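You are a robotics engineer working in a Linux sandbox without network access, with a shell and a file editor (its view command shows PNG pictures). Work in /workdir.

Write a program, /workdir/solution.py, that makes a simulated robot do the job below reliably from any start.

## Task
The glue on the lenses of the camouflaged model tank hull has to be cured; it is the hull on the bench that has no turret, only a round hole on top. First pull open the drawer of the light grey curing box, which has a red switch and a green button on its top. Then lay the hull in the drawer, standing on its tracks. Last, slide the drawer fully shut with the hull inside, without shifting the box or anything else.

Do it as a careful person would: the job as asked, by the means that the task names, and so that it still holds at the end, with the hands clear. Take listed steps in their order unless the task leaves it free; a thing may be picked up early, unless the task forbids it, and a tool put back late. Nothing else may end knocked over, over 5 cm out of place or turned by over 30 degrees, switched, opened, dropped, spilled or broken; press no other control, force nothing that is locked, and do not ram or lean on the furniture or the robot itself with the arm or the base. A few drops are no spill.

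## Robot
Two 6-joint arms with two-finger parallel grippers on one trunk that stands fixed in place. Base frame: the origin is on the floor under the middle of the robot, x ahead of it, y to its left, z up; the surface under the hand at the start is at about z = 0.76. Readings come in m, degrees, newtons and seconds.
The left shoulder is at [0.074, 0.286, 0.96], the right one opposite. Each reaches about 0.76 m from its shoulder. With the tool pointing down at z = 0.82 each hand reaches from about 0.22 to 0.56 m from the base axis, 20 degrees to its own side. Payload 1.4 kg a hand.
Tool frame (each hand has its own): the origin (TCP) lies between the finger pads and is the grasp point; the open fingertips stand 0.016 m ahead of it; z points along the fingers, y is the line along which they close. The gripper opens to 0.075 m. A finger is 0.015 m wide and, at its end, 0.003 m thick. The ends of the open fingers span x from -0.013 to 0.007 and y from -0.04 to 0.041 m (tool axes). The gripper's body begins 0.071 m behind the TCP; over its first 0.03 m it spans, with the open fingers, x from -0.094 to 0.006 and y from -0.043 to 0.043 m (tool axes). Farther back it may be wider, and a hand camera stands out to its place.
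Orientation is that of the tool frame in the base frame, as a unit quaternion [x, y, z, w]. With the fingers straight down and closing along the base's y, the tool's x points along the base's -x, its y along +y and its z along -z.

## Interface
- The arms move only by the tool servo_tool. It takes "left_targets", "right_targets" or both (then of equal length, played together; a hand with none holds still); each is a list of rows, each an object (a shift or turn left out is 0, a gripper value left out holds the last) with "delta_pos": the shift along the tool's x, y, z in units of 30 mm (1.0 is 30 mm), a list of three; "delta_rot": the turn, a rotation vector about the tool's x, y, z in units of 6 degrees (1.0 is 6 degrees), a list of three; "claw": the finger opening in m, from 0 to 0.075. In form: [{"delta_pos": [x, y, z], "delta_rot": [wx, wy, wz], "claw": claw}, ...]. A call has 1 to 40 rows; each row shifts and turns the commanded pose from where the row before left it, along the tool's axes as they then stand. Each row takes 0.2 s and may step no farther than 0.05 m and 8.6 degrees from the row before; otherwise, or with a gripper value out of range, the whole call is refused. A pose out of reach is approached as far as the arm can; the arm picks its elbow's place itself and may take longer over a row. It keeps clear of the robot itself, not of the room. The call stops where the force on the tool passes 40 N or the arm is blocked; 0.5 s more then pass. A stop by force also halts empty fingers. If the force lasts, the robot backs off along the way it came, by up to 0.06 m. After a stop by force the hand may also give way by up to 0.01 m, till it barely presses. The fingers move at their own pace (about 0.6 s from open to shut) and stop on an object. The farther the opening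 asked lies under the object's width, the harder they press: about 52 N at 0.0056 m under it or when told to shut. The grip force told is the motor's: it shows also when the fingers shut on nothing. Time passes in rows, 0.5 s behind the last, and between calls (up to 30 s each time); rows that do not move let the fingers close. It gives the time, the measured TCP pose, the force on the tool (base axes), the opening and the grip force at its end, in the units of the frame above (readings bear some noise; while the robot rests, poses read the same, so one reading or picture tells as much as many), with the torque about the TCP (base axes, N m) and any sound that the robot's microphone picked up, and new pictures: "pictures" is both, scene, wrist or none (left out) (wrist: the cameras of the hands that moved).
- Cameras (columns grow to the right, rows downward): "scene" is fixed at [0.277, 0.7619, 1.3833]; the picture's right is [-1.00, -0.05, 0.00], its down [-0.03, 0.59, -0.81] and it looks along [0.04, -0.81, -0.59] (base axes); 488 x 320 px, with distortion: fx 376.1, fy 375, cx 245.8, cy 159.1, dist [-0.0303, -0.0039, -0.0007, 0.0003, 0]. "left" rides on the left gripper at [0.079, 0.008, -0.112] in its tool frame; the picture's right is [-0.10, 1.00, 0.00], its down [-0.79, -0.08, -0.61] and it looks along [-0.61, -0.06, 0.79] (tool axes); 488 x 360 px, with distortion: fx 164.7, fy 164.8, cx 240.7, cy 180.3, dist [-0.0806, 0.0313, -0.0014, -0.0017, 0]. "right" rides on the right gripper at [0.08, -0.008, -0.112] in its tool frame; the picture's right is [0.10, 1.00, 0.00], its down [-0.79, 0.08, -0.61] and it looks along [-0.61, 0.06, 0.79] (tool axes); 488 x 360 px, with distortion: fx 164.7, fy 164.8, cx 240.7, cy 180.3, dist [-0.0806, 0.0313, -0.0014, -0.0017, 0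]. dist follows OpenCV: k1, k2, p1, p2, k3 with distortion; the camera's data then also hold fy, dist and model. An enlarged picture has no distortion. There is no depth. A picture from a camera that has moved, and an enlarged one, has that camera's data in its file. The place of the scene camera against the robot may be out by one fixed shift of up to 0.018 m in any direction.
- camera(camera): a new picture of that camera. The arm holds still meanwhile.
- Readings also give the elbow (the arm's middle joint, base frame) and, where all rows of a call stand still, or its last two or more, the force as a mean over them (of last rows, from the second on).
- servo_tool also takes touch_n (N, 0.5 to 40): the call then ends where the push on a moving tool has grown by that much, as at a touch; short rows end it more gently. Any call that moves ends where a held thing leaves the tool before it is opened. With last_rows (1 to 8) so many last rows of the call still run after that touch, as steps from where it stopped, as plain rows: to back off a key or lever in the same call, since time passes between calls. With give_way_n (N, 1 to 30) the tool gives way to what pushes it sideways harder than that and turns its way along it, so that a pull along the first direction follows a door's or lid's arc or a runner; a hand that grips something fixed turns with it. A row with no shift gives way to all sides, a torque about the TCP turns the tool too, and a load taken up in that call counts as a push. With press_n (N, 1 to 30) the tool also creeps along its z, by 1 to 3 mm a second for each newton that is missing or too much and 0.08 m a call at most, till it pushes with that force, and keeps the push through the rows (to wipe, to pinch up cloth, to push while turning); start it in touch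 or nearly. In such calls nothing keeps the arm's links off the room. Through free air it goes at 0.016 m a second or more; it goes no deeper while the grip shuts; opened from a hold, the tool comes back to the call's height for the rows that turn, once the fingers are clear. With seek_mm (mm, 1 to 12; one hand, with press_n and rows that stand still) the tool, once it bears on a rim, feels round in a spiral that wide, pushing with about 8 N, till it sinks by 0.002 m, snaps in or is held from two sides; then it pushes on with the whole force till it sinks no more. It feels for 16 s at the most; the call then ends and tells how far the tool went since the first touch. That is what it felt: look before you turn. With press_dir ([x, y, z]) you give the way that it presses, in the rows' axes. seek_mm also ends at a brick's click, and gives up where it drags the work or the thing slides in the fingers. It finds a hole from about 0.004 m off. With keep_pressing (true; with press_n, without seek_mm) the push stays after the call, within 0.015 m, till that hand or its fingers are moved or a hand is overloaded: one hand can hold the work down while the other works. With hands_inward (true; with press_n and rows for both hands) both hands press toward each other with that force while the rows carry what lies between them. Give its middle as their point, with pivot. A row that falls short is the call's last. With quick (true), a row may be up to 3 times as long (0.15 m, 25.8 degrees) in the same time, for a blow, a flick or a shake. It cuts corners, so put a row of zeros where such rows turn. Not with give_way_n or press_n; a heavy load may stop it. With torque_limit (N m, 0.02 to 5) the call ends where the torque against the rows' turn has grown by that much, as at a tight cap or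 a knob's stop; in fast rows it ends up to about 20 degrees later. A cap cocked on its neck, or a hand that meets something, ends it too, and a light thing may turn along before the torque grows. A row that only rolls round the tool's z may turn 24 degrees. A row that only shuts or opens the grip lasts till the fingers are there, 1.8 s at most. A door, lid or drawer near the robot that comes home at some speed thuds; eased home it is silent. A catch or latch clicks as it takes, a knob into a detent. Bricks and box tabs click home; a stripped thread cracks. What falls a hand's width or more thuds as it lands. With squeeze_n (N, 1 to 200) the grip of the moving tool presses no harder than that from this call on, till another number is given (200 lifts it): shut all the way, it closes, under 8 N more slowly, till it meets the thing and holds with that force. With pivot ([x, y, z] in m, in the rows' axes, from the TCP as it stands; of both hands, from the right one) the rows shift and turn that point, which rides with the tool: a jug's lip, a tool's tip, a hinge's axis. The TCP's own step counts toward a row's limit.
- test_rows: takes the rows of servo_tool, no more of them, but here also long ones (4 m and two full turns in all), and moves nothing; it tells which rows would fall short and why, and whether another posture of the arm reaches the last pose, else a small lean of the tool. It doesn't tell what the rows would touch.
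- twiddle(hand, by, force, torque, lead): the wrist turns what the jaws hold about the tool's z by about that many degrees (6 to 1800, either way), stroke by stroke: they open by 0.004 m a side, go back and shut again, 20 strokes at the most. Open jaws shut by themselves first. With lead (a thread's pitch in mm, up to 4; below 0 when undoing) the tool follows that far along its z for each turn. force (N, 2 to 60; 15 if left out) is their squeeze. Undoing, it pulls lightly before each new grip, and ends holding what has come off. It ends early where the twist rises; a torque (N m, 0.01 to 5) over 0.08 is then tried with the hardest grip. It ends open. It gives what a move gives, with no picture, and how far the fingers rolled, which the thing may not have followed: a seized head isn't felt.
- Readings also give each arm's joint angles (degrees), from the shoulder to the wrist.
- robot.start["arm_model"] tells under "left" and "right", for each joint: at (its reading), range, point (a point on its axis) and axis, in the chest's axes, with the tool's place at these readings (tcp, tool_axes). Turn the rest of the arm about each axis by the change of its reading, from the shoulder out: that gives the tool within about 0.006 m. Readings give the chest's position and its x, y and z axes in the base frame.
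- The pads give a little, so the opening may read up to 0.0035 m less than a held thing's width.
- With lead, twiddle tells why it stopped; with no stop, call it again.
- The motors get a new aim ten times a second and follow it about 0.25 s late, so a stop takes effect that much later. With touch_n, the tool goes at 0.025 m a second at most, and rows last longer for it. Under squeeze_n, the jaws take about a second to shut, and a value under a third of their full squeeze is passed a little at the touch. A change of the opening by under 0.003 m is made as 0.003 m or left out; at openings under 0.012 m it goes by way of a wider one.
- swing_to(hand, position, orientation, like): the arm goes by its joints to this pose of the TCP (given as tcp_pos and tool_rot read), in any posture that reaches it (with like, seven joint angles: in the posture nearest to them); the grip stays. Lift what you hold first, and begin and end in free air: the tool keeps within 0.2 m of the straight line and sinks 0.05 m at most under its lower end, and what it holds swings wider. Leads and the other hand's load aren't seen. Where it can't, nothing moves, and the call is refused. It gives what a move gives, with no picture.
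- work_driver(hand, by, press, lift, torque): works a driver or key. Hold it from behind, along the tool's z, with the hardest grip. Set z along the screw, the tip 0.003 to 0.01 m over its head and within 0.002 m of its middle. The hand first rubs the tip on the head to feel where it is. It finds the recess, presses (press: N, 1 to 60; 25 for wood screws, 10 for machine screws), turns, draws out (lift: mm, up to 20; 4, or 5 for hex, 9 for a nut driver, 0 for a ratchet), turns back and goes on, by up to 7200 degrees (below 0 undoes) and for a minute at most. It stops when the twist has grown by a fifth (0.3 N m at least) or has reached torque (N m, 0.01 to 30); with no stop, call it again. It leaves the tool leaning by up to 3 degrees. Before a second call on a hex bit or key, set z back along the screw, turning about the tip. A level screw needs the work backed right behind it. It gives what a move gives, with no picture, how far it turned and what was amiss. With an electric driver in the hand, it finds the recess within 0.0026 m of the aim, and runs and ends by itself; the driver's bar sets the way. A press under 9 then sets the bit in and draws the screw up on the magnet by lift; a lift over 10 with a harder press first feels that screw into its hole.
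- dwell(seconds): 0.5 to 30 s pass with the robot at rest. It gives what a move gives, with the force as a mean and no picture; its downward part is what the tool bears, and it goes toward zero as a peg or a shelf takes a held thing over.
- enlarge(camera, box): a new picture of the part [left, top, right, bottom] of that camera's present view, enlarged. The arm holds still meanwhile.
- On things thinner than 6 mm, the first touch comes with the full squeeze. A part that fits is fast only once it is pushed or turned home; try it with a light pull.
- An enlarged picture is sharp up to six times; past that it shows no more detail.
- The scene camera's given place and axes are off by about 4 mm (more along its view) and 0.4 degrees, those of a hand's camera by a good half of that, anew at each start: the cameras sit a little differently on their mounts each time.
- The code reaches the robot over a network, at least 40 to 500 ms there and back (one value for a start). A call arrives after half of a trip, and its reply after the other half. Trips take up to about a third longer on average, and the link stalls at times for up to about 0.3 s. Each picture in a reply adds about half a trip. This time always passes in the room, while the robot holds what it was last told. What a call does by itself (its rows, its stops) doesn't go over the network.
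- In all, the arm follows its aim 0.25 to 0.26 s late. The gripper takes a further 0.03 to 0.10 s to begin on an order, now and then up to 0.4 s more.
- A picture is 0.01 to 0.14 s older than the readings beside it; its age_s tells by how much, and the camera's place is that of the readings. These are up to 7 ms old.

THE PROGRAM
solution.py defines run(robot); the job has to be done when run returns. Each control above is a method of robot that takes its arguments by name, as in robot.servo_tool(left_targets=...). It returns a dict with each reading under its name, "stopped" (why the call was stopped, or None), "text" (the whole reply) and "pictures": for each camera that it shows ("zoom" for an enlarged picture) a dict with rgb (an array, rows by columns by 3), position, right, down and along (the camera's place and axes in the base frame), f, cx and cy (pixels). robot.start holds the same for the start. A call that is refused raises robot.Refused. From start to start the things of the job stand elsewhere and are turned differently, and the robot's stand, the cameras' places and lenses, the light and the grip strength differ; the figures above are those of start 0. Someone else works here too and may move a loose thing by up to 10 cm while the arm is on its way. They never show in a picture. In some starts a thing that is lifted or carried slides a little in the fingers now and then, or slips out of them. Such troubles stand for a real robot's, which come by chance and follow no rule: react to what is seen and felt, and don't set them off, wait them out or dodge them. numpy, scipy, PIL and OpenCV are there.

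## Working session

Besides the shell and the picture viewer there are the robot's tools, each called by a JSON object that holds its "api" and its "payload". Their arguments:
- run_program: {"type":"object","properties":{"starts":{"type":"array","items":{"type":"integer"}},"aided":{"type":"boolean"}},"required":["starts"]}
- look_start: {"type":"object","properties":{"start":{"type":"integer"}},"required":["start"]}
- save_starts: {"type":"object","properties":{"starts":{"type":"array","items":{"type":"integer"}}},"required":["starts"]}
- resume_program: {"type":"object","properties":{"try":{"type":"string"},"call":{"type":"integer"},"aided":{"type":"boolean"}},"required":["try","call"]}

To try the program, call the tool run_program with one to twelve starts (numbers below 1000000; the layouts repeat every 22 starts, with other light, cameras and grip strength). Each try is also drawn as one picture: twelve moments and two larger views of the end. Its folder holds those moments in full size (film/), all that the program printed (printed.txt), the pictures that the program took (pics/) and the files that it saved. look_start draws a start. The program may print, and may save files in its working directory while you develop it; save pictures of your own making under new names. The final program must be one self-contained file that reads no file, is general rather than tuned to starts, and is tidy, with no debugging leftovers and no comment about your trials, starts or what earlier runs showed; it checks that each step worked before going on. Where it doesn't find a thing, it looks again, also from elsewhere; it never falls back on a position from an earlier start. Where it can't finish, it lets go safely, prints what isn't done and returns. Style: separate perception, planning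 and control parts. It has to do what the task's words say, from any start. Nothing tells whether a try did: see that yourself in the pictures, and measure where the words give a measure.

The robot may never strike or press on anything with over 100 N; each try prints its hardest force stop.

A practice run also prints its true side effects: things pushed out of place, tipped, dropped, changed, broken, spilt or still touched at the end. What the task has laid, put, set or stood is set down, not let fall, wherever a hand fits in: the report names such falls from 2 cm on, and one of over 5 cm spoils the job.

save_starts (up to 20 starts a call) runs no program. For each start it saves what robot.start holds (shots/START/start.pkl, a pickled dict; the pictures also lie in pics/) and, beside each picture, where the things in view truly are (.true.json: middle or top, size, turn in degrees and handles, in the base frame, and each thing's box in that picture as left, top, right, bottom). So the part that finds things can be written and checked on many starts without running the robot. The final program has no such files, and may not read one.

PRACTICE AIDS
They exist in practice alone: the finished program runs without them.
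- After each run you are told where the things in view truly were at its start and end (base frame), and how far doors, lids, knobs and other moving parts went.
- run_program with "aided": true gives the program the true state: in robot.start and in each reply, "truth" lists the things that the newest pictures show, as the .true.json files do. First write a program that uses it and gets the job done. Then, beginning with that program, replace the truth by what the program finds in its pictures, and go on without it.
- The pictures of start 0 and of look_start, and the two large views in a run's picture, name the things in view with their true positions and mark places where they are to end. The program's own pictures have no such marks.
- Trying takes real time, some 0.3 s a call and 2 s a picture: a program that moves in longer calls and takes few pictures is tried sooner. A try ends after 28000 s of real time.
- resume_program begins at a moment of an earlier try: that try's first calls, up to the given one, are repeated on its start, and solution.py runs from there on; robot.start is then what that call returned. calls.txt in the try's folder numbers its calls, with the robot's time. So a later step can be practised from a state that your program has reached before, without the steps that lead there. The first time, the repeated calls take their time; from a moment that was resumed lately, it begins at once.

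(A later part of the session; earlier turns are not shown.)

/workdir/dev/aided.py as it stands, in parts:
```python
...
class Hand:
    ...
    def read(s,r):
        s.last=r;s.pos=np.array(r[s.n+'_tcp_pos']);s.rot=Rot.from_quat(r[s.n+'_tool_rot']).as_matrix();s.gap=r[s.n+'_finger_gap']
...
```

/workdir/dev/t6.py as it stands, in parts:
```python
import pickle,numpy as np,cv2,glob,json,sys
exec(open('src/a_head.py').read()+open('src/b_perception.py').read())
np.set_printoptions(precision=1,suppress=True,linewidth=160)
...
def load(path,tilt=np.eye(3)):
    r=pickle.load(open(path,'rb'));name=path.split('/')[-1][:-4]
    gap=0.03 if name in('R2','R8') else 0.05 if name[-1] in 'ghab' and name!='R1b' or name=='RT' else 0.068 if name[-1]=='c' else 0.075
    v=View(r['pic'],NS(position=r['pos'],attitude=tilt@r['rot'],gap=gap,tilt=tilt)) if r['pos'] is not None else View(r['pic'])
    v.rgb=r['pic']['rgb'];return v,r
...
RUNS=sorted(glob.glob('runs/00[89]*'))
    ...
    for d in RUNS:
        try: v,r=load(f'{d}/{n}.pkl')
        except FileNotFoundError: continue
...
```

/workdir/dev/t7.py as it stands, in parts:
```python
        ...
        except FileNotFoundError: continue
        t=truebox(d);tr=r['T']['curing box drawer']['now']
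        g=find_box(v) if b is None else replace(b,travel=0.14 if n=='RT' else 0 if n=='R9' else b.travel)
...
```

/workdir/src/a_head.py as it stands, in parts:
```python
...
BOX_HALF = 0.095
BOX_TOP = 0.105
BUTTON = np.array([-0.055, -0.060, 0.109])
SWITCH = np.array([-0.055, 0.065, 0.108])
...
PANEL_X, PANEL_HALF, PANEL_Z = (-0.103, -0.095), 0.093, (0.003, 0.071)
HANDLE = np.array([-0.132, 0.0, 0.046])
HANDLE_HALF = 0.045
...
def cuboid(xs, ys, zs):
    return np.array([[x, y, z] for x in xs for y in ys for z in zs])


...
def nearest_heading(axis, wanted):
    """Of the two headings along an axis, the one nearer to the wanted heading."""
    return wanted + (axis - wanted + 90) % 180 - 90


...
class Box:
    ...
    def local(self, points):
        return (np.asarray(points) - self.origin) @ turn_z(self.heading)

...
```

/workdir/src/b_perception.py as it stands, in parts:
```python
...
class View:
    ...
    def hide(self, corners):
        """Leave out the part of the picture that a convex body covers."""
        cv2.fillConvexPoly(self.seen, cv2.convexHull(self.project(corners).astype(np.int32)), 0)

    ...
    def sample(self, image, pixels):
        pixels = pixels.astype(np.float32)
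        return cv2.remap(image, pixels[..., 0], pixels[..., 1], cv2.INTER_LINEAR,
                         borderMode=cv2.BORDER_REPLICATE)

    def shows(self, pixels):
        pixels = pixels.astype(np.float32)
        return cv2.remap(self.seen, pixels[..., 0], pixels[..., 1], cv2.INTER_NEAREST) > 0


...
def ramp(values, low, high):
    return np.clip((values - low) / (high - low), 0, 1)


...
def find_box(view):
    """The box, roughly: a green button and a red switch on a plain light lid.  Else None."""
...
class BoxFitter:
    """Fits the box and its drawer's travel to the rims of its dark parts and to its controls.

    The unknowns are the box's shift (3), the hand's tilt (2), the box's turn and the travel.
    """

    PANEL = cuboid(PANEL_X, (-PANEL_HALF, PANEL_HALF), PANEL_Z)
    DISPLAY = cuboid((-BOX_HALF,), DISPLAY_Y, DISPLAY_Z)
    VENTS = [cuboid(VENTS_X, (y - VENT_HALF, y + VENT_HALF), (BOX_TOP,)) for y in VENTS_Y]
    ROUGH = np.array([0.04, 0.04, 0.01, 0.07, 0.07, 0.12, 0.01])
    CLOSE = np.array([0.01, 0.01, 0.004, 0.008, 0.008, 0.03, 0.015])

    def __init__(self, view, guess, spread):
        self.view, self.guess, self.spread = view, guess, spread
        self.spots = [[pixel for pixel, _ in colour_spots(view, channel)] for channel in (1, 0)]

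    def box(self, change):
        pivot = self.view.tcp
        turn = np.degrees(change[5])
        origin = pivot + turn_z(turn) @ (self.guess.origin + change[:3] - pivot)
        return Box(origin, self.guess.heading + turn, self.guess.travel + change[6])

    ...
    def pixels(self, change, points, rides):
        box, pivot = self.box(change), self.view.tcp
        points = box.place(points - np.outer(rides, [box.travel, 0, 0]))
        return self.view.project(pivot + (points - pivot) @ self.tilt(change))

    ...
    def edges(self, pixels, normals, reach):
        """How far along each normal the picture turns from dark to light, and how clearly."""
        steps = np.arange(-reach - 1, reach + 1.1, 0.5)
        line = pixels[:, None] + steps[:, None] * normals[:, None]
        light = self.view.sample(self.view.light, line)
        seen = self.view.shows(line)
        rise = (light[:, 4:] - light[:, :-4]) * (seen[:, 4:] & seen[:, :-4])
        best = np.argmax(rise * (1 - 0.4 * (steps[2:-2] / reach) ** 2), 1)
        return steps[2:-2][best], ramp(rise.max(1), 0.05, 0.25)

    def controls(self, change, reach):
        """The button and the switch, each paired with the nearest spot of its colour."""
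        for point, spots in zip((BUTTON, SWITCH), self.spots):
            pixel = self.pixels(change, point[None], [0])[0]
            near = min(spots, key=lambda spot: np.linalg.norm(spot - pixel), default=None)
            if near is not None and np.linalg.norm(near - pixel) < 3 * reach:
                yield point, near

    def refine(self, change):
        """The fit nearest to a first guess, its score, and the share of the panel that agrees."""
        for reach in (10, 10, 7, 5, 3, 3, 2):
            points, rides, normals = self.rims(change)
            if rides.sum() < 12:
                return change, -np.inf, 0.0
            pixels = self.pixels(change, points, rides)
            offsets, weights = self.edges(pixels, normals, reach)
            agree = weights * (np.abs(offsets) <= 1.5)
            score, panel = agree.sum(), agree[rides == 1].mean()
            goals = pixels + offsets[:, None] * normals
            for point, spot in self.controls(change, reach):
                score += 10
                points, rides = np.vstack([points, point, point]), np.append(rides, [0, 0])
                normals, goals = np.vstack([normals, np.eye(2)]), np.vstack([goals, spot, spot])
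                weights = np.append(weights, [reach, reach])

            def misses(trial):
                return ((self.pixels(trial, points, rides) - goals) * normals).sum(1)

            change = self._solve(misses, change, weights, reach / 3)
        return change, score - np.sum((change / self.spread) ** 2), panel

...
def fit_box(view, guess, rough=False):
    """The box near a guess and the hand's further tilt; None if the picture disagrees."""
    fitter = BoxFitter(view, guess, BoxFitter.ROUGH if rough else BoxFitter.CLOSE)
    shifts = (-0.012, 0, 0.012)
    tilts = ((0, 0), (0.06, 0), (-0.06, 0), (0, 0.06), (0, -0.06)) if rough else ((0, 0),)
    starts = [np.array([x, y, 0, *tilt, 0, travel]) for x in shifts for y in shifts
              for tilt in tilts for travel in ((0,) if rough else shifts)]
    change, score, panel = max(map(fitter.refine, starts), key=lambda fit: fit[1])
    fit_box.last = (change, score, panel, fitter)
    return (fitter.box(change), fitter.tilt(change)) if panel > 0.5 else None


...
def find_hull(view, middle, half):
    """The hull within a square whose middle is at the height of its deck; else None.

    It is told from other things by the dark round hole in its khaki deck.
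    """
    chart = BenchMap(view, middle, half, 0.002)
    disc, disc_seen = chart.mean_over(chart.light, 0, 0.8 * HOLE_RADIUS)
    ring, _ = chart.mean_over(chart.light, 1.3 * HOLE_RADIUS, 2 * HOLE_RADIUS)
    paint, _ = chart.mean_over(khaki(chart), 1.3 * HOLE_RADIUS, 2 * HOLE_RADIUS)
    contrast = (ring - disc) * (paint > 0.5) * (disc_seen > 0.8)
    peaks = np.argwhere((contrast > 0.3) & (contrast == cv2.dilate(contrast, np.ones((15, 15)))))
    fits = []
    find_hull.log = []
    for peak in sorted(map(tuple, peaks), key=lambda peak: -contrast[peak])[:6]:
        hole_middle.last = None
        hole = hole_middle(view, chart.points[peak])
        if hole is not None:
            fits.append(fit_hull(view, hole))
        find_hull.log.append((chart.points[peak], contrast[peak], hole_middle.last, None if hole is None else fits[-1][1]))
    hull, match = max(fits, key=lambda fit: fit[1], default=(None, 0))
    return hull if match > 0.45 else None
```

View /workdir/dev/v.png

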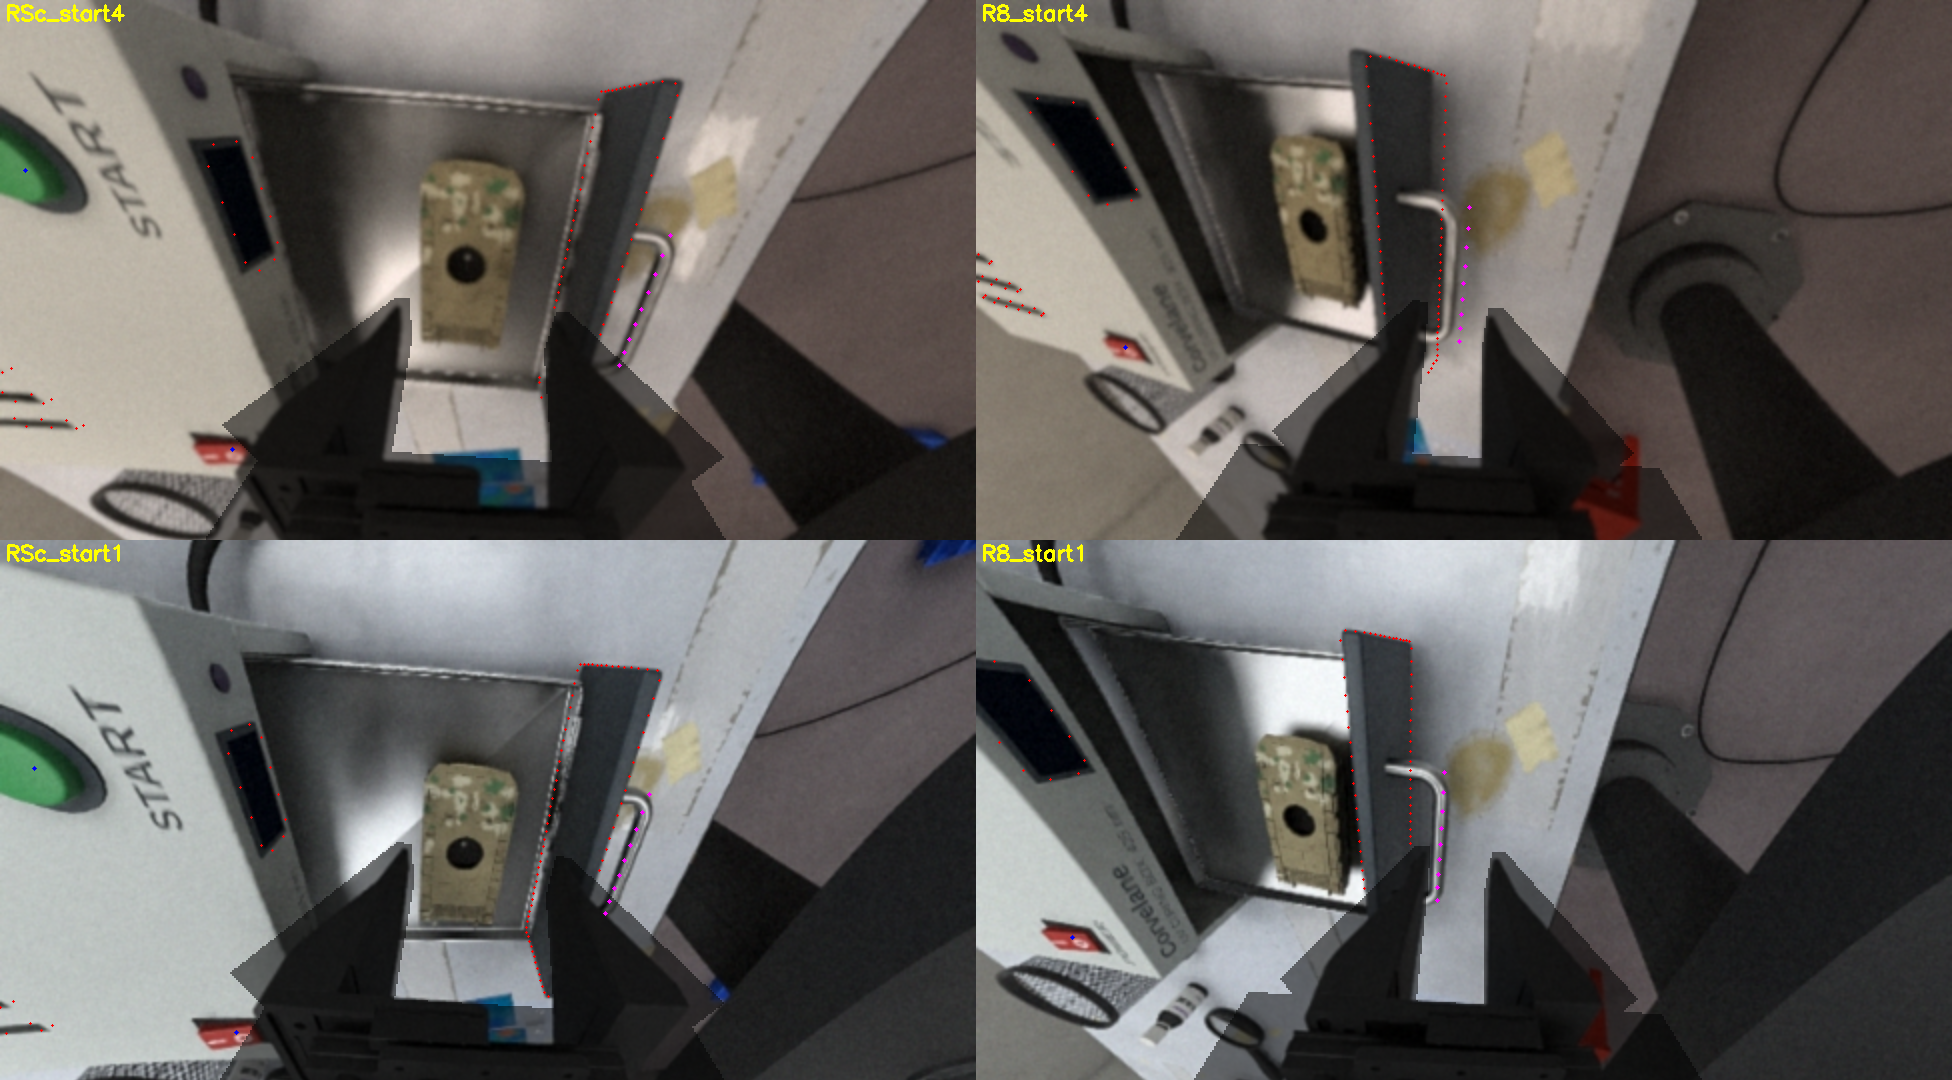

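```bash
cd /workdir; python - <<'E'
s=open('src/b_perception.py').read()
a=s.index('        steps = np.arange(-reach - 1');b=s.index('    def controls(')
s=s[:a]+'''        steps = np.arange(-reach - 1.5, reach + 1.6, 0.5)
        line = pixels[:, None] + steps[:, None] * normals[:, None]
        light = self.view.sample(self.view.light, line)
        seen = self.view.shows(line)
        inside, outside, steps = light[:, :-6], light[:, 6:], steps[3:-3]
        clear = ramp(outside - inside, 0.1, 0.8) * ramp(-inside, 0.2, 0.7) * (seen[:, :-6] & seen[:, 6:])
        rise = (np.exp(light[:, 5:-1]) - np.exp(light[:, 1:-5])) * (clear > 0.1)
        best = np.argmax(rise * (1 - 0.4 * (steps / reach) ** 2), 1)
        return steps[best], clear[np.arange(len(best)), best]

'''+s[b:]
s=s.replace("CLOSE = np.array([0.01, 0.01, 0.004, 0.008, 0.008, 0.03, 0.015])","CLOSE = np.array([0.01, 0.01, 0.004, 0.008, 0.008, 0.03, 0.005])")
s=s.replace('''    starts = [np.array([x, y, 0, *tilt, 0, travel]) for x in shifts for y in shifts
              for tilt in tilts for travel in ((0,) if rough else shifts)]''','''    starts = [np.array([x, y, 0, *tilt, 0, 0]) for x in shifts for y in shifts for tilt in tilts]''')
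open('src/b_perception.py','w').write(s)
E
cat > dev/t8.py <<'E'
import sys;sys.path.insert(0,'dev')
from t6 import *
import t6
from scipy.optimize import least_squares
names='vx0 vx1 pitch vhalf vy0 dy0 dy1 dz0 dz1 px0 px1 phalf pz0 pz1 bz sz'.split()
m0=np.array([.02,.075,.019,.003,0,-.069,-.029,.076,.098,-.103,-.095,.093,.003,.071,.109,.108])
def parts(m):
    return [cuboid(m[9:11],(-m[11],m[11]),m[12:14])]+[cuboid(m[:2],(y-m[3],y+m[3]),(BOX_TOP,)) for y in m[4]+m[2]*np.arange(-3,4)]+[cuboid((-BOX_HALF,),m[5:7],m[7:9])]
m=m0.copy();F=[]
for d in RUNS:
    tilt=np.eye(3);b=None
    for n in 'R1b R2 RT R9'.split():
        try: v,r=load(f'{d}/{n}.pkl',tilt)
        except FileNotFoundError: continue
        tr=r['T']['curing box drawer']['now']
        g=find_box(v) if b is None else replace(b,travel=tr)
        if n=='RT': v.hide(v.tcp+cuboid((-.06,.06),(-.028,.028),(-.01,.02))@v.tool.T)
        fit_box(v,g,b is None);ch,sc,pn,f=fit_box.last;b=f.box(ch);tilt=f.tilt(ch)@tilt
        F.append([f,ch,tr,d,n])
for it in range(4):
    P=parts(m);BoxFitter.PANEL=P[0];BoxFitter.VENTS=P[1:8];BoxFitter.DISPLAY=P[8]
    obs=[]
    for f,ch,tr,d,n in F:
        o=[]
        for k,c in enumerate(P):
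            rd=int(k==0)
            if k==8 and f.box(ch).local(f.view.eye)[0]>-0.115: continue
            idx=cv2.convexHull(f.pixels(ch,c,[rd]*len(c)).astype(np.float32),returnPoints=False).ravel()
            for i,j in zip(idx,np.roll(idx,-1)):
                cnt=int(np.linalg.norm(c[i]-c[j])/.006)+1
                for s in (np.arange(cnt)+.5)/cnt: o.append((k,i,j,s,rd))
        o=np.array(o);off=np.r_[0,np.cumsum([len(c) for c in P])];I=(off[o[:,0].astype(int)]+o[:,1]).astype(int);J=(off[o[:,0].astype(int)]+o[:,2]).astype(int);S=o[:,3:4];rd=o[:,4]
        A=np.vstack(P);px=f.pixels(ch,A[I]*(1-S)+A[J]*S,rd);al=f.pixels(ch,A[I]*(1-S-.01)+A[J]*(S+.01),rd)-px
        nm=al[:,::-1]*[1,-1]/np.linalg.norm(al,axis=1,keepdims=True)
        of,w=f.edges(px,nm,3);w=w*f.view.shows(np.stack([px-3*nm,px+3*nm])).all(0)
        obs.append((I,J,S,rd,nm,px+of[:,None]*nm,np.sqrt(w),[(0 if p is t6.BUTTON else 1,s) for p,s in f.controls(ch,3)]))
    def res(x):
        mm=x[:len(m)];A=np.vstack(parts(mm));out=[(mm-m0)/0.005]
        for k,((f,ch,tr,d,n),(I,J,S,rd,nm,goal,w,ct)) in enumerate(zip(F,obs)):
            c=x[len(m)+7*k:len(m)+7*k+7]
            out.append(w*((f.pixels(c,A[I]*(1-S)+A[J]*S,rd)-goal)*nm).sum(1))
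            for i,s in ct: out.append(2*(f.pixels(c,np.array([[*BUTTON[:2],mm[14]] if i==0 else [*SWITCH[:2],mm[15]]]),[0])[0]-s))
            out.append([(f.box(c).travel-tr)/0.001])
        return np.concatenate(out)
    x=np.r_[m,np.concatenate([a[1] for a in F])]
    r0=res(x);from scipy.sparse import lil_matrix
    sp=lil_matrix((len(r0),len(x)));sp[:,:len(m)]=1;row=len(m)
    for k,o in enumerate(obs):
        n=len(o[0])+2*len(o[7])+1;sp[row:row+n,len(m)+7*k:len(m)+7*k+7]=1;row+=n
    r=least_squares(res,x,jac_sparsity=sp,loss='soft_l1',f_scale=.5,x_scale='jac',max_nfev=15)
    m=r.x[:len(m)]
    for k,a in enumerate(F): a[1]=r.x[len(m)+7*k:len(m)+7*k+7]
    print(np.abs(r0).mean(),np.abs(r.fun).mean(),dict(zip(names,np.round(m*1000,1).tolist())))
for f,ch,tr,d,n in F: print(d[8:],n,tr,round((f.box(ch).travel-tr)*1000,1),round((f.box(ch).origin[2]-.76)*1000,1),end=' | ')
E
time python dev/t8.py
```

```text
0.20284011122424866 0.21362530596505883 {'vx0': 18.0, 'vx1': 73.3, 'pitch': 18.8, 'vhalf': 3.0, 'vy0': -0.1, 'dy0': -68.4, 'dy1': -29.0, 'dz0': 75.1, 'dz1': 96.6, 'px0': -102.7, 'px1': -95.0, 'phalf': 92.1, 'pz0': 4.7, 'pz1': 70.3, 'bz': 107.7, 'sz': 106.2}
0.18796571380050903 0.20150058236249554 {'vx0': 17.7, 'vx1': 73.5, 'pitch': 18.8, 'vhalf': 3.0, 'vy0': -0.1, 'dy0': -68.4, 'dy1': -29.0, 'dz0': 74.4, 'dz1': 95.9, 'px0': -102.4, 'px1': -95.0, 'phalf': 92.0, 'pz0': 4.8, 'pz1': 69.6, 'bz': 107.0, 'sz': 105.6}
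0.19552981630790786 0.20320066850134627 {'vx0': 17.6, 'vx1': 73.7, 'pitch': 18.8, 'vhalf': 3.0, 'vy0': -0.1, 'dy0': -68.4, 'dy1': -29.0, 'dz0': 74.2, 'dz1': 95.5, 'px0': -102.4, 'px1': -95.1, 'phalf': 92.0, 'pz0': 5.0, 'pz1': 69.5, 'bz': 106.8, 'sz': 105.5}
0.19717854743416838 0.20334391802182852 {'vx0': 17.6, 'vx1': 73.7, 'pitch': 18.8, 'vhalf': 3.0, 'vy0': -0.2, 'dy0': -68.4, 'dy1': -29.0, 'dz0': 74.2, 'dz1': 95.5, 'px0': -102.3, 'px1': -95.1, 'phalf': 92.0, 'pz0': 5.1, 'pz1': 69.4, 'bz': 106.8, 'sz': 105.4}
_start4 R1b 0.0 0.3 -8.2 | _start4 R2 0.0 0.2 -4.5 | _start4 RT 0.1392 0.0 -1.5 | _start4 R9 -0.0 0.0 -9.7 | _start1 R1b 0.0 -0.0 4.2 | _start1 R2 0.0 -0.2 4.2 | _start1 RT 0.1372 -0.6 1.2 | _start1 R9 0.0 0.1 4.7 | _start11 R1b 0.0 -0.2 6.2 | _start11 R2 0.0 0.1 7.7 | _start13 R1b 0.0 1.0 -2.5 | _start13 R2 0.0 1.4 0.3 | _start13 RT 0.1413 -0.9 1.6 | _start13 R9 0.0 0.0 -1.6 | _start18 R1b 0.0 -0.1 1.5 | _start18 R2 0.0 0.0 0.5 | _start18 RT 0.1396 -0.8 1.3 | _start18 R9 0.0 -0.3 2.2 | _start19 R1b 0.0 -0.0 1.8 | _start19 R2 0.0 0.0 3.6 | _start19 RT 0.1394 -0.3 2.6 | _start19 R9 0.0 -0.0 2.0 | _start2 R1b 0.0 -0.1 1.1 | _start2 R2 0.0 0.2 -0.1 | _start2 RT 0.1414 -1.1 0.0 | _start2 R9 0.0 -0.2 1.8 | _start5 R1b 0.0 2.0 -2.4 | _start5 R2 0.0 1.4 -2.2 | _start5 RT 0.1415 -0.8 -0.7 | _start5 R9 0.0 0.0 -0.9 | _start9 R1b 0.0 1.6 -3.0 | _start9 R2 0.0 1.6 -3.0 | _start9 RT 0.1391 -0.5 -1.7 | _start9 R9 0.0 -0.1 -0.4 | 
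real	0m23.047s
user	0m22.763s
sys	0m0.328s
```

```bash
cd /workdir; python - <<'E'
s=open('src/a_head.py').read()
a=s.index('BUTTON = ');b=s.index('HANDLE = ')
s=s[:a]+'''BUTTON = np.array([-0.055, -0.060, 0.107])
SWITCH = np.array([-0.055, 0.065, 0.106])
VENTS_X, VENTS_Y, VENT_HALF = (0.018, 0.074), 0.0188 * np.arange(-3, 4), 0.003
DISPLAY_Y, DISPLAY_Z = (-0.0685, -0.029), (0.074, 0.0955)
PANEL_X, PANEL_HALF, PANEL_Z = (-0.1025, -0.095), 0.092, (0.005, 0.0695)
'''+s[b:]
open('src/a_head.py','w').write(s)
E
python dev/t7.py R8,RSc 4 | awk '{print}' | cut -c1-130 | grep -v "R9\|RT"
cat > dev/t9.py <<'E'
import sys,time;sys.path.insert(0,'dev')
from t6 import *
np.set_printoptions(precision=2)
for n in sys.argv[1].split(','):
    out=[]
    for d in RUNS:
        try: v,r=load(f'{d}/{n}.pkl')
        except FileNotFoundError: continue
        t=r['T']['model tank hull'];c=np.array(t['centre'])
        z=0.781 if c[2]<0.776 else c[2]+0.01
        t0=time.time()
        h=find_hull(v,np.array([0.5,0.1,z]),0.6)
        o=[f"{x[1]:.1f}/{'-' if x[3] is None else '%.2f'%x[3]}" for x in find_hull.log]
        out.append((d[14:]+(' NONE ' if h is None else f" {(h.top[0]-c[0])*1000:.0f},{(h.top[1]-c[1])*1000:.0f},{(h.axis-t['yaw'])%180-90:.0f}d ")+' '.join(o)))
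    print(n,' | '.join(out))
print(time.time()-t0)
E
python dev/t9.py S0,L1,LP0,LP1,LPt,LPh,LSa,LSc,RP0,RP1,RPt,RPh,RT,RSc,R8,R3,R9
```

```text
_start4 R1b handle err [ 2.4 -5.2 -8.4] tilt [ 1.1 -6.3] head 1.0 travel err 0.4 score 102 panel 0.58  1.0s
_start4 R2 handle err [ 5.9 -1.3 -4.7] tilt [ 1.1 -6. ] head 1.5 travel err 0.2 score 128 panel 0.53  0.2s
_start4 RSc handle err [ 3.9 -5.6 -3.2] tilt [ 1.1 -6. ] head 2.6 travel err 3.7 score 69 panel 0.65  0.2s
_start4 R8 handle err [-4.2 -2.7 -2.2] tilt [ 1.2 -6.2] head 1.0 travel err 10.5 score 54 panel 0.51  0.2s
_start1 R1b handle err [5.7 4.  4.3] tilt [0.6 2.4] head 0.2 travel err 0.4 score 158 panel 0.65  1.0s
_start1 R2 handle err [2.3 5.4 3.5] tilt [0.4 2.3] head 0.5 travel err -0.2 score 120 panel 0.58  0.2s
_start1 RSc handle err [1.1 2.8 0.3] tilt [0.1 2.2] head 1.4 travel err 0.1 score 77 panel 0.75  0.2s
_start1 R8 handle err [0.3 8.7 3.2] tilt [-0.   2.5] head 0.7 travel err 2.2 score 37 panel 0.39  0.2s
_start11 R1b handle err [0.1 1.2 6.3] tilt [ 1.7 -0.3] head 2.4 travel err -0.0 score 171 panel 0.67  1.1s
_start11 R2 handle err [1.9 4.5 7.2] tilt [ 1.5 -0.2] head 3.0 travel err 0.1 score 126 panel 0.64  0.3s
_start13 R1b handle err [ 1.8 -3.  -2.9] tilt [ 0.5 -2.2] head -1.0 travel err 1.9 score 146 panel 0.62  1.1s
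_start13 R2 handle err [ 1.7 -4.9 -0.3] tilt [ 0.8 -2. ] head -1.0 travel err 1.6 score 124 panel 0.55  0.2s
_start13 RSc handle err [ 3.5 -2.8  1.7] tilt [ 1.3 -2.1] head -0.8 travel err -1.0 score 56 panel 0.63  0.2s
_start13 R8 handle err [ 1.5 -4.3  2.3] tilt [ 1.2 -1.9] head -0.9 travel err 2.8 score 38 panel 0.37  0.2s
_start18 R1b handle err [ 0.5 -1.3  1.5] tilt [-2.9 -1.6] head -2.5 travel err 0.1 score 171 panel 0.67  1.2s
_start18 R2 handle err [-2.6 -6.9  0.1] tilt [-2.7 -1.7] head -3.2 travel err 0.1 score 129 panel 0.56  0.2s
_start18 RSc handle err [-1.9  0.7  1.7] tilt [-2.  -1.7] head -3.7 travel err -1.5 score 55 panel 0.69  0.2s
_start18 R8 handle err [-6.8 -3.2  1.1] tilt [-2.1 -1.7] head -3.4 travel err 1.0 score 47 panel 0.54  0.2s
_start19 R1b handle err [ 2.8 -1.8  1.5] tilt [ 2.2 -1.3] head 2.6 travel err 0.3 score 146 panel 0.60  1.1s
_start19 R2 handle err [3.1 1.8 3.1] tilt [ 1.8 -1.2] head 3.1 travel err -0.0 score 123 panel 0.55  0.2s
_start19 RSc handle err [ 5.1 -5.6  3.6] tilt [ 1.2 -1.1] head 3.2 travel err -1.7 score 64 panel 0.72  0.2s
_start19 R8 handle err [ 1.1 -0.2  3.7] tilt [ 1.3 -1. ] head 3.3 travel err 2.4 score 41 panel 0.36  0.2s
_start2 R1b handle err [ 6.5 -0.6  1.2] tilt [ 0.2 -1.7] head 0.4 travel err 0.1 score 170 panel 0.67  1.1s
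_start2 R2 handle err [ 1.6  2.9 -0.1] tilt [-0.1 -1.4] head 0.7 travel err 0.1 score 135 panel 0.59  0.3s
_start2 RSc handle err [ 3.4 -0.2  0.6] tilt [-0.2 -1.3] head 0.3 travel err -2.3 score 60 panel 0.70  0.2s
_start2 R8 handle err [-0.9  2.1  0.5] tilt [-0.2 -1.3] head 0.7 travel err 2.2 score 46 panel 0.46  0.2s
_start5 R1b handle err [ 4.  -2.5 -3.3] tilt [ 0.8 -1.6] head -0.3 travel err 2.4 score 163 panel 0.67  1.2s
_start5 R2 handle err [ 1.5  0.1 -3.7] tilt [ 0.6 -1.7] head -0.0 travel err 1.5 score 132 panel 0.61  0.3s
_start5 RSc handle err [ 1.3  0.  -2.3] tilt [ 0.5 -2.1] head 0.6 travel err 0.5 score 70 panel 0.63  0.2s
_start5 R8 handle err [ 1.1  0.1 -1.3] tilt [ 0.5 -2. ] head 0.1 travel err 2.9 score 46 panel 0.43  0.2s
_start9 R1b handle err [ 3.9  2.1 -3.4] tilt [-0.4 -0.1] head -0.4 travel err 2.9 score 107 panel 0.54  1.1s
_start9 R2 handle err [-1.   0.7 -4.2] tilt [-0.8 -0.3] head -0.3 travel err 1.9 score 117 panel 0.51  0.2s
_start9 RSc handle err [-2.1  0.5 -3.6] tilt [-0.7 -0.5] head 0.1 travel err 1.1 score 64 panel 0.61  0.2s
_start9 R8 handle err [-2.6  2.3 -3.3] tilt [-0.9 -0.5] head -0.1 travel err 2.9 score 42 panel 0.40  0.2s
S0 4 -11,10,1d 1.2/0.59 0.4/0.34 0.4/- 0.3/- 0.3/- | 1 -8,2,1d 0.9/0.79 0.5/- 0.4/- 0.4/- 0.4/0.29 0.4/- | 11 2,-1,0d 1.4/0.88 0.4/- 0.4/- 0.3/- 0.3/- | 13 -1,-17,0d 1.3/0.65 0.4/- 0.4/- 0.4/0.44 0.3/- | 18 -13,-2,1d 1.3/0.87 0.5/- 0.4/0.37 | 19 -13,-9,0d 1.3/0.87 0.4/- 0.4/0.37 0.4/- 0.3/- 0.3/- | 2 -5,-13,-1d 1.5/0.88 0.9/- 0.5/- 0.5/0.42 0.4/- 0.3/- | 5 -2,-10,-3d 1.4/0.58 0.6/0.57 0.6/- 0.6/- 0.5/0.23 0.5/- | 9 8,7,7d 1.2/0.72 0.6/- 0.5/- 0.4/- 0.4/- 0.4/-
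L1 4 26,4,2d 1.5/0.64 0.5/- 0.4/- 0.4/- 0.3/- 0.3/- | 1 15,-8,2d 1.4/0.87 0.6/- 0.5/- 0.4/- 0.4/- 0.4/- | 11 -27,9,0d 1.4/0.71 0.5/- 0.5/- 0.5/- 0.4/- | 13 2,3,1d 1.4/0.79 0.4/- 0.4/- 0.3/- 0.3/- | 18 13,6,-2d 1.8/0.85 0.5/- 0.5/- 0.5/0.00 0.4/- 0.4/- | 19 -23,-6,-6d 1.7/0.73 0.3/- 0.3/- 0.3/- | 2 4,-5,-8d 1.5/0.81 0.6/- 0.5/- 0.4/- 0.4/- 0.4/- | 5 -4,-5,-2d 1.5/0.81 0.6/- 0.5/0.52 0.5/- 0.5/- 0.4/- | 9 15,2,4d 1.4/0.80 0.5/- 0.5/- 0.5/- 0.5/- 0.4/-
LP0 4 13,1,0d 1.7/0.63 0.6/0.24 0.5/- 0.4/0.51 0.3/- | 1 12,-0,1d 1.6/0.86 0.6/- 0.3/- | 11 -15,5,3d 1.6/0.77 0.5/0.26 0.3/- 0.3/- | 13 -0,5,0d 1.8/0.69 0.5/- 0.4/- 0.4/- 0.3/- 0.3/- | 18 1,12,-2d 1.8/0.85 0.6/- 0.5/0.31 0.3/- | 19 -14,-1,-3d 1.8/0.83 0.6/- 0.5/- 0.5/- 0.3/- 0.3/- | 2 -5,2,-4d 1.7/0.87 0.4/- 0.4/- 0.3/- 0.3/- | 5 -2,-4,-1d 1.7/0.63 0.7/- 0.4/- 0.4/- 0.3/- 0.3/- | 9 9,-0,4d 1.7/0.79 0.5/- 0.5/- 0.4/- 0.3/- 0.3/-
LP1 4 7,0,0d 2.1/0.63 0.8/0.07 0.6/-0.03 0.4/0.21 0.3/- 0.3/- | 1 8,1,1d 2.0/0.88 0.4/0.20 0.3/0.43 | 11 -7,1,3d 2.1/0.74 0.6/- 0.4/- 0.4/- | 13 2,4,0d 2.2/0.72 0.4/- 0.4/- 0.4/- 0.3/- 0.3/0.32 | 18 -2,9,-2d 2.4/0.87 0.6/- 0.5/- 0.4/- 0.4/0.61 0.3/- | 19 -14,-2,-4d 2.2/0.84 0.5/- 0.5/- 0.5/- 0.4/- 0.4/- | 2 -4,1,-2d 2.2/0.87 0.3/- 0.3/- | 5 -2,-1,1d 2.0/0.61 1.1/0.19 0.5/- 0.5/- 0.4/- 0.4/- | 9 7,3,4d 2.1/0.82 0.5/- 0.5/- 0.4/- 0.4/- 0.3/-
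LPt 4 3,2,-1d 2.1/0.61 0.9/- 0.9/- 0.4/- 0.4/0.32 0.4/- | 1 6,2,0d 2.2/0.85 0.4/- | 11 -10,13,2d 2.0/0.70 0.5/- 0.3/- 0.3/- | 13 -4,4,0d 2.3/0.52 0.5/- 0.5/- 0.4/- 0.3/- | 18 0,2,-2d 2.4/0.87 0.5/- 0.5/- 0.4/- 0.4/- 0.4/0.00 | 19 -15,-2,-5d 2.4/0.78 0.5/- 0.4/- 0.4/- 0.3/- | 2 -1,4,-2d 2.2/0.87 0.4/- 0.4/- 0.3/- 0.3/- | 5 -0,-2,1d 2.2/0.60 0.5/0.17 0.5/- 0.4/- 0.4/- 0.4/- | 9 7,3,3d 2.3/0.80 0.5/0.36 0.5/- 0.4/- 0.4/- 0.4/-
LPh 4 3,3,0d 2.0/0.70 0.6/- 0.5/0.35 0.5/0.13 0.5/- 0.4/-0.02 | 1 7,3,1d 2.1/0.87 0.6/0.37 0.5/0.34 0.5/0.43 0.3/- | 13 9,0,0d 2.1/0.94 0.4/- 0.4/- 0.3/- 0.3/- 0.3/- | 18 1,2,-2d 2.2/0.89 0.7/0.34 0.6/0.36 0.6/- 0.4/- 0.3/- | 19 -5,1,2d 2.2/0.78 0.4/- 0.4/- | 2 -0,6,-4d 2.0/0.87 0.4/0.37 0.4/- 0.4/- 0.4/- 0.3/- | 5 -1,-3,-1d 2.0/0.80 0.3/- 0.3/- | 9 5,3,4d 2.0/0.91 0.5/- 0.5/- 0.4/0.33 0.4/-
LSa 4 -1,-31,-2d 1.9/0.79 0.4/- 0.4/- | 1 -4,-23,1d 2.2/0.77 0.5/- 0.3/- | 13 7,-21,1d 2.0/0.72 0.4/0.37 | 18 5,-16,0d 2.0/0.71 0.4/- 0.4/- | 19 3,10,0d 2.2/0.75 0.3/0.44 0.3/- | 2 8,-3,-1d 1.9/0.73 | 5 -1,3,-1d 1.8/0.76 0.4/0.43 0.3/- | 9 1,-26,4d 1.9/0.75 0.4/- 0.3/-
LSc 4 3,-36,1d 1.8/0.77 | 1 -4,-25,1d 2.1/0.83 0.4/- | 13 3,-17,0d 2.0/0.81 | 18 4,-13,-2d 2.1/0.79 0.3/- 0.3/- | 19 1,10,-1d 2.1/0.81 0.3/- | 2 7,-3,0d 1.9/0.78 | 5 -2,5,1d 2.0/0.80 | 9 1,-27,5d 2.0/0.82
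RP0 4 -0,-12,4d 1.4/0.80 0.3/- 0.3/- | 1 2,19,3d 1.3/0.73 0.8/- 0.5/- 0.5/- 0.3/- 0.3/- | 13 0,-4,0d 1.3/0.75 0.8/- 0.5/- 0.3/- | 18 -8,0,-2d 1.4/0.69 1.0/- 0.9/- 0.6/- 0.6/- 0.5/- | 19 1,2,4d 1.3/0.73 0.7/- 0.5/- 0.4/- 0.3/0.32 | 2 -5,5,3d 1.4/0.69 0.8/- 0.5/- 0.5/- 0.4/0.29 | 5 -4,3,1d 1.4/0.64 0.8/- 0.8/- 0.6/- 0.5/- 0.5/- | 9 -5,5,3d 1.3/0.72 1.1/- 0.7/- 0.4/- 0.4/- 0.4/-
RP1 4 4,-7,4d 1.5/0.67 0.7/- 0.7/- 0.5/- 0.4/- 0.3/- | 1 -3,17,3d 1.4/0.62 0.9/- 0.7/- 0.7/- 0.4/- | 13 -2,2,2d 1.4/0.66 0.8/- 0.6/- 0.4/- | 18 -6,-2,-2d 1.4/0.64 0.9/- 0.7/- 0.5/- 0.4/- 0.4/- | 19 -0,4,5d 1.4/0.65 0.8/- 0.6/- 0.6/- 0.5/- | 2 -4,4,3d 1.5/0.71 0.8/- 0.8/- 0.7/- 0.6/- | 5 -7,9,2d 1.4/0.61 1.0/- 0.8/- 0.7/- 0.6/- 0.5/- | 9 -4,3,3d 1.3/0.62 0.7/- 0.7/- 0.5/- 0.5/- 0.4/-
RPt 4 7,-4,3d 1.5/0.60 0.7/- 0.6/- 0.5/- | 1 -5,16,3d 1.5/0.58 0.6/- 0.6/- | 13 -4,6,2d 1.5/0.55 0.8/- 0.6/0.13 | 18 -6,-3,-2d 1.5/0.58 0.9/- | 19 -3,6,5d 1.5/0.62 0.5/0.24 0.4/- 0.4/- 0.3/- 0.3/- | 2 -6,5,2d 1.6/0.68 0.6/- 0.6/- 0.3/- | 5 -7,9,1d 1.6/0.59 0.8/- 0.6/0.19 | 9 -5,2,4d 1.4/0.58 0.9/- 0.7/- 0.3/-
RPh 4 7,-5,2d 1.4/0.78 0.4/- 0.4/- | 1 -3,14,0d 1.4/0.87 0.6/- | 13 5,-5,-1d 1.4/0.87 0.4/- 0.3/- 0.3/- | 18 -3,-5,-5d 1.4/0.85 0.6/- | 19 2,1,2d 1.4/0.87 0.4/- 0.3/- | 2 2,-3,0d 1.4/0.86 0.4/- 0.4/- 0.4/- | 5 0,1,-1d 1.4/0.85 0.4/- 0.3/- 0.3/- | 9 -3,2,-2d 1.3/0.79 0.7/-
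RT 4 5,-11,1d 1.5/0.85 0.5/- 0.4/- | 1 3,6,-1d 1.5/0.87 0.3/- 0.3/- | 13 2,-7,-1d 1.5/0.87 0.3/0.39 | 18 -3,-6,-2d 1.5/0.88 0.5/- 0.4/- | 19 4,-4,2d 1.6/0.86 0.4/0.40 | 2 2,-2,0d 1.5/0.90 0.4/- 0.4/0.39 | 5 1,-4,0d 1.5/0.85 0.4/0.40 | 9 0,-6,0d 1.4/0.84 0.4/- 0.4/-
RSc 4 1,-7,1d 1.5/0.87 0.4/- | 1 4,2,2d 1.5/0.91 | 13 1,-10,-1d 1.5/0.88 0.4/- | 18 -4,-5,-3d 1.5/0.91 0.3/0.48 | 19 4,-4,4d 1.5/0.90 0.4/- 0.3/- | 2 2,-4,1d 1.6/0.91 0.5/- 0.5/- | 5 0,-5,1d 1.7/0.89 0.5/- 0.4/- | 9 -2,-2,1d 1.5/0.89 0.3/-
R8 4 -13,-17,-1d 1.8/0.58 0.6/- | 1 11,11,-3d 2.1/0.70 1.1/- 1.1/- | 13 -1,-11,-1d 2.1/0.49 1.2/- 1.1/- 0.4/0.32 | 18 -10,-10,-8d 2.2/0.63 1.2/- | 19 1,-0,-2d 2.0/0.55 1.1/- 1.1/- 1.1/- 0.5/0.28 | 2 -3,-2,1d 2.2/0.61 1.2/- 1.0/- 0.4/0.36 | 5 -4,-5,0d 2.1/0.59 1.1/- 1.1/- 0.4/0.38 | 9 -5,-1,-8d 2.0/0.68 1.1/- 1.1/- 0.3/-
R3 4 282,-27,-5d 0.5/0.18 0.4/0.29 0.4/0.45 0.4/- 0.4/- 0.3/- | 1 8,7,1d 1.7/0.83 0.5/0.21 0.5/0.23 0.4/- 0.4/- 0.4/- | 11 -28,-0,2d 1.9/0.84 0.7/0.18 0.5/- 0.5/- 0.5/- 0.5/- | 13 331,54,-79d 0.6/0.18 0.6/- 0.5/0.26 0.4/0.63 0.4/0.52 0.4/- | 18 42,33,-13d 1.9/0.78 0.6/0.19 0.6/0.23 0.5/0.66 0.5/- 0.5/0.59 | 19 221,52,73d 1.7/- 0.6/0.19 0.5/0.22 0.5/- 0.4/0.51 0.4/- | 2 -2,-3,3d 2.1/0.73 0.7/0.18 0.6/- 0.4/- 0.4/- 0.4/- | 5 359,70,-28d 0.7/0.19 0.5/0.66 0.5/0.21 0.5/- 0.4/- 0.4/- | 9 NONE 0.5/- 0.5/- 0.5/- 0.4/0.19 0.4/0.22 0.4/-
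R9 4 NONE 0.6/0.25 0.6/0.39 0.3/- 0.3/- | 1 NONE 0.7/0.18 0.7/0.18 0.4/- 0.4/- | 13 66,579,-8d 0.7/0.20 0.6/0.17 0.4/- 0.3/0.66 | 18 157,675,-8d 0.9/0.09 0.8/0.23 0.4/0.54 0.4/- 0.4/0.16 0.3/- | 19 21,563,15d 0.7/0.29 0.4/- 0.4/0.72 0.3/- | 2 NONE 0.8/0.24 0.8/0.16 0.4/- 0.4/- 0.4/- | 5 NONE 0.8/0.18 0.8/0.24 0.5/- 0.5/- 0.3/- | 9 NONE 0.5/0.25 0.5/- 0.3/-
0.1263430118560791
```

```bash
cd /workdir; python - <<'E'
s=open('src/b_perception.py').read()
s=s.replace('''            agree = weights * (np.abs(offsets) <= 1.5)
            score, panel = agree.sum(), agree[rides == 1].mean()
''','''            agree = weights * (np.abs(offsets) <= 1.5)
            score, panel = agree.sum(), np.mean(agree[rides == 1] > 0.1)
''').replace("(contrast > 0.3)","(contrast > 0.8)").replace("match > 0.45","match > 0.4")
open('src/b_perception.py','w').write(s)
E
cat > src/c_planning.py <<'E'
# ---------------------------------------------------------------------------------------------
# Planning
# ---------------------------------------------------------------------------------------------

DOWNWARD = np.diag([-1.0, 1.0, -1.0])


def attitude(heading, tilt=0.0, lean=0.0):
    """Fingers down, closing across the heading; tilted toward the heading, leant to its left."""
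    return Rotation.from_euler("ZYX", [heading, -tilt, lean], degrees=True).as_matrix() @ DOWNWARD


def attitude_angles(tool):
    return Rotation.from_matrix(tool @ DOWNWARD).as_euler("ZYX", degrees=True) * [1, -1, 1]


class Arm:
    """One arm's kinematics, to tell which poses it reaches."""

    def __init__(self, start, side):
        model = start["arm_model"][side]
        chest, axes = np.array(start["chest position"]), np.array(start["chest axes"])
        limits = np.radians(np.array(model["range"]) - np.array(model["at"])[:, None])
        moves = limits[:, 1] > limits[:, 0]
        self.limits = limits[moves] + np.radians([3, -3])
        self.points = chest + np.array(model["point"])[moves] @ axes
        self.axes = np.array(model["axis"])[moves] @ axes
        self.axes /= np.linalg.norm(self.axes, axis=1, keepdims=True)
        self.tcp = chest + np.array(model["tcp"]) @ axes
        self.tool = Rotation.from_matrix((np.array(model["tool_axes"]) @ axes).T)

    def bearing(self, position):
        """The heading from the shoulder to a point."""
        offset = np.asarray(position) - self.points[0]
        return np.degrees(np.arctan2(offset[..., 1], offset[..., 0]))

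    def _forward(self, joints):
        turn, shift = Rotation.identity(len(joints)), np.zeros((len(joints), 3))
        points, axes = [], []
        for point, axis, angles in zip(self.points, self.axes, joints.T):
            points.append(turn.apply(point) + shift)
            axes.append(turn.apply(axis))
            turn = turn * Rotation.from_rotvec(np.outer(angles, axis))
            shift = points[-1] - turn.apply(point)
        tcp = turn.apply(self.tcp) + shift
        columns = [np.hstack([np.cross(axis, tcp - point), 0.2 * axis])
                   for point, axis in zip(points, axes)]
        return tcp, turn * self.tool, np.stack(columns, 2)

    def reaches(self, positions, tools):
        """For each pose, whether the joints can take it."""
        positions, tools = np.array(positions), Rotation.from_matrix(np.array(tools))
        joints = np.zeros((len(positions), len(self.axes)))
        joints[:, 0] = np.radians(self.bearing(positions) - self.bearing(self.tcp)) * self.axes[0, 2]
        joints[:, -1] = self.limits[-1].mean()
        for _ in range(30):
            tcp, tool, slope = self._forward(joints)
            miss = np.hstack([positions - tcp, 0.2 * (tools * tool.inv()).as_rotvec()])
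            across = slope.transpose(0, 2, 1)
            step = np.linalg.solve(across @ slope + 1e-4 * np.eye(len(self.axes)),
                                   across @ miss[..., None])[..., 0]
            step /= np.maximum(1, np.abs(step).max(1, keepdims=True) / 0.3)
            joints = np.clip(joints + step, *self.limits.T)
        return np.linalg.norm(miss, axis=1) < 0.001


E
cat > dev/t10.py <<'E'
import pickle,json,glob,time
exec(open('src/a_head.py').read()+open('src/c_planning.py').read())
s=pickle.load(open('shots/0/start.pkl','rb'))
L=Arm(s,'left');R=Arm(s,'right')
rs=np.arange(0.12,0.72,0.01)
for z in (0.781,0.85):
  print('z',z,'radial range from first axis; rel heading')
  for tilt,lean in ((0,0),(10,0),(22,0),(30,0),(40,0),(0,-12),(22,-12),(22,-20)):
    out=[]
    for rel in (0,30,60,75,90,105):
        ok=L.reaches([[0.06+r,0.3,z] for r in rs],[attitude(rel,tilt,lean)]*len(rs))
        out.append(f'{rel}: {rs[ok].min():.2f}-{rs[ok].max():.2f}' if ok.any() else f'{rel}: -')
    print(tilt,lean,out)
for i in range(22):
    t={x['name']:x for f in glob.glob(f'shots/{i}/pics/*.true.json') for x in (lambda j:j['things'] if isinstance(j,dict) else j)(json.load(open(f)))}
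    h=t.get('model tank hull');b=t.get('curing box')
    if h: 
        c=np.array(h['centre']);be=L.bearing(c)
        print(i,c[:2],'r %.3f'%np.hypot(c[0]-.06,c[1]-.3),'rel %.0f'%(nearest_heading(h['yaw']+90,be)-be),b and b['centre'][:2])
E
python dev/t10.py
```

```text
z 0.781 radial range from first axis; rel heading
0 0 ['0: 0.12-0.49', '30: 0.12-0.49', '60: 0.12-0.51', '75: 0.12-0.52', '90: 0.12-0.53', '105: 0.12-0.54']
10 0 ['0: 0.12-0.53', '30: 0.12-0.53', '60: 0.12-0.53', '75: 0.12-0.53', '90: 0.12-0.53', '105: 0.12-0.53']
22 0 ['0: 0.15-0.58', '30: 0.14-0.57', '60: 0.12-0.55', '75: 0.12-0.54', '90: 0.12-0.53', '105: 0.14-0.51']
30 0 ['0: 0.19-0.61', '30: 0.17-0.60', '60: 0.12-0.57', '75: 0.12-0.55', '90: 0.12-0.52', '105: 0.34-0.49']
40 0 ['0: 0.24-0.65', '30: 0.21-0.64', '60: 0.12-0.59', '75: 0.13-0.55', '90: 0.21-0.51', '105: -']
0 -12 ['0: 0.12-0.48', '30: 0.12-0.51', '60: 0.12-0.55', '75: 0.13-0.56', '90: 0.14-0.58', '105: 0.16-0.59']
22 -12 ['0: 0.14-0.58', '30: 0.17-0.60', '60: 0.17-0.60', '75: 0.16-0.59', '90: 0.14-0.58', '105: 0.16-0.56']
22 -20 ['0: 0.12-0.57', '30: 0.18-0.61', '60: 0.20-0.62', '75: 0.20-0.62', '90: 0.19-0.61', '105: 0.17-0.60']
z 0.85 radial range from first axis; rel heading
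0 0 ['0: 0.12-0.47', '30: 0.12-0.47', '60: 0.12-0.49', '75: 0.12-0.50', '90: 0.12-0.51', '105: 0.12-0.52']
10 0 ['0: 0.12-0.51', '30: 0.12-0.51', '60: 0.12-0.51', '75: 0.12-0.51', '90: 0.12-0.51', '105: 0.12-0.51']
22 0 ['0: 0.12-0.57', '30: 0.12-0.56', '60: 0.12-0.54', '75: 0.12-0.53', '90: 0.12-0.51', '105: 0.14-0.48']
30 0 ['0: 0.12-0.60', '30: 0.12-0.59', '60: 0.12-0.56', '75: 0.12-0.53', '90: 0.12-0.50', '105: 0.34-0.46']
40 0 ['0: 0.12-0.64', '30: 0.12-0.63', '60: 0.12-0.58', '75: 0.13-0.54', '90: 0.21-0.49', '105: -']
0 -12 ['0: 0.12-0.47', '30: 0.12-0.50', '60: 0.12-0.54', '75: 0.12-0.55', '90: 0.12-0.57', '105: 0.12-0.58']
22 -12 ['0: 0.12-0.56', '30: 0.12-0.58', '60: 0.12-0.58', '75: 0.12-0.58', '90: 0.12-0.57', '105: 0.16-0.55']
22 -20 ['0: 0.12-0.56', '30: 0.12-0.60', '60: 0.12-0.61', '75: 0.12-0.61', '90: 0.12-0.60', '105: 0.17-0.59']
0 [0.418 0.301] r 0.358 rel 13 [0.65, -0.23]
1 [0.432 0.377] r 0.380 rel 56 [0.6, -0.18]
2 [0.497 0.327] r 0.438 rel 52 None
3 [0.463 0.355] r 0.407 rel 84 None
4 [0.405 0.294] r 0.345 rel 85 None
5 [0.29  0.328] r 0.232 rel -74 None
6 [0.554 0.311] r 0.494 rel 79 [0.65, -0.23]
7 [0.502 0.272] r 0.443 rel -71 [0.7, -0.23]
8 [0.558 0.315] r 0.498 rel 85 [0.65, -0.23]
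9 [0.345 0.304] r 0.285 rel 10 None
10 [0.492 0.35 ] r 0.435 rel 87 None
11 [0.545 0.338] r 0.486 rel -73 None
12 [0.454 0.344] r 0.396 rel 83 [0.7, -0.23]
13 [0.317 0.378] r 0.269 rel -33 [0.6, -0.18]
14 [0.335 0.375] r 0.285 rel 8 None
15 [0.545 0.354] r 0.488 rel 81 None
16 [0.331 0.358] r 0.277 rel -9 [0.6, -0.23]
17 [0.46  0.332] r 0.401 rel -76 [0.7, -0.28]
18 [0.535 0.393] r 0.484 rel -55 None
19 [0.498 0.321] r 0.439 rel 14 None
20 [0.463 0.381] r 0.411 rel -49 None
21 [0.465 0.363] r 0.410 rel -32 [0.65, -0.23]
```

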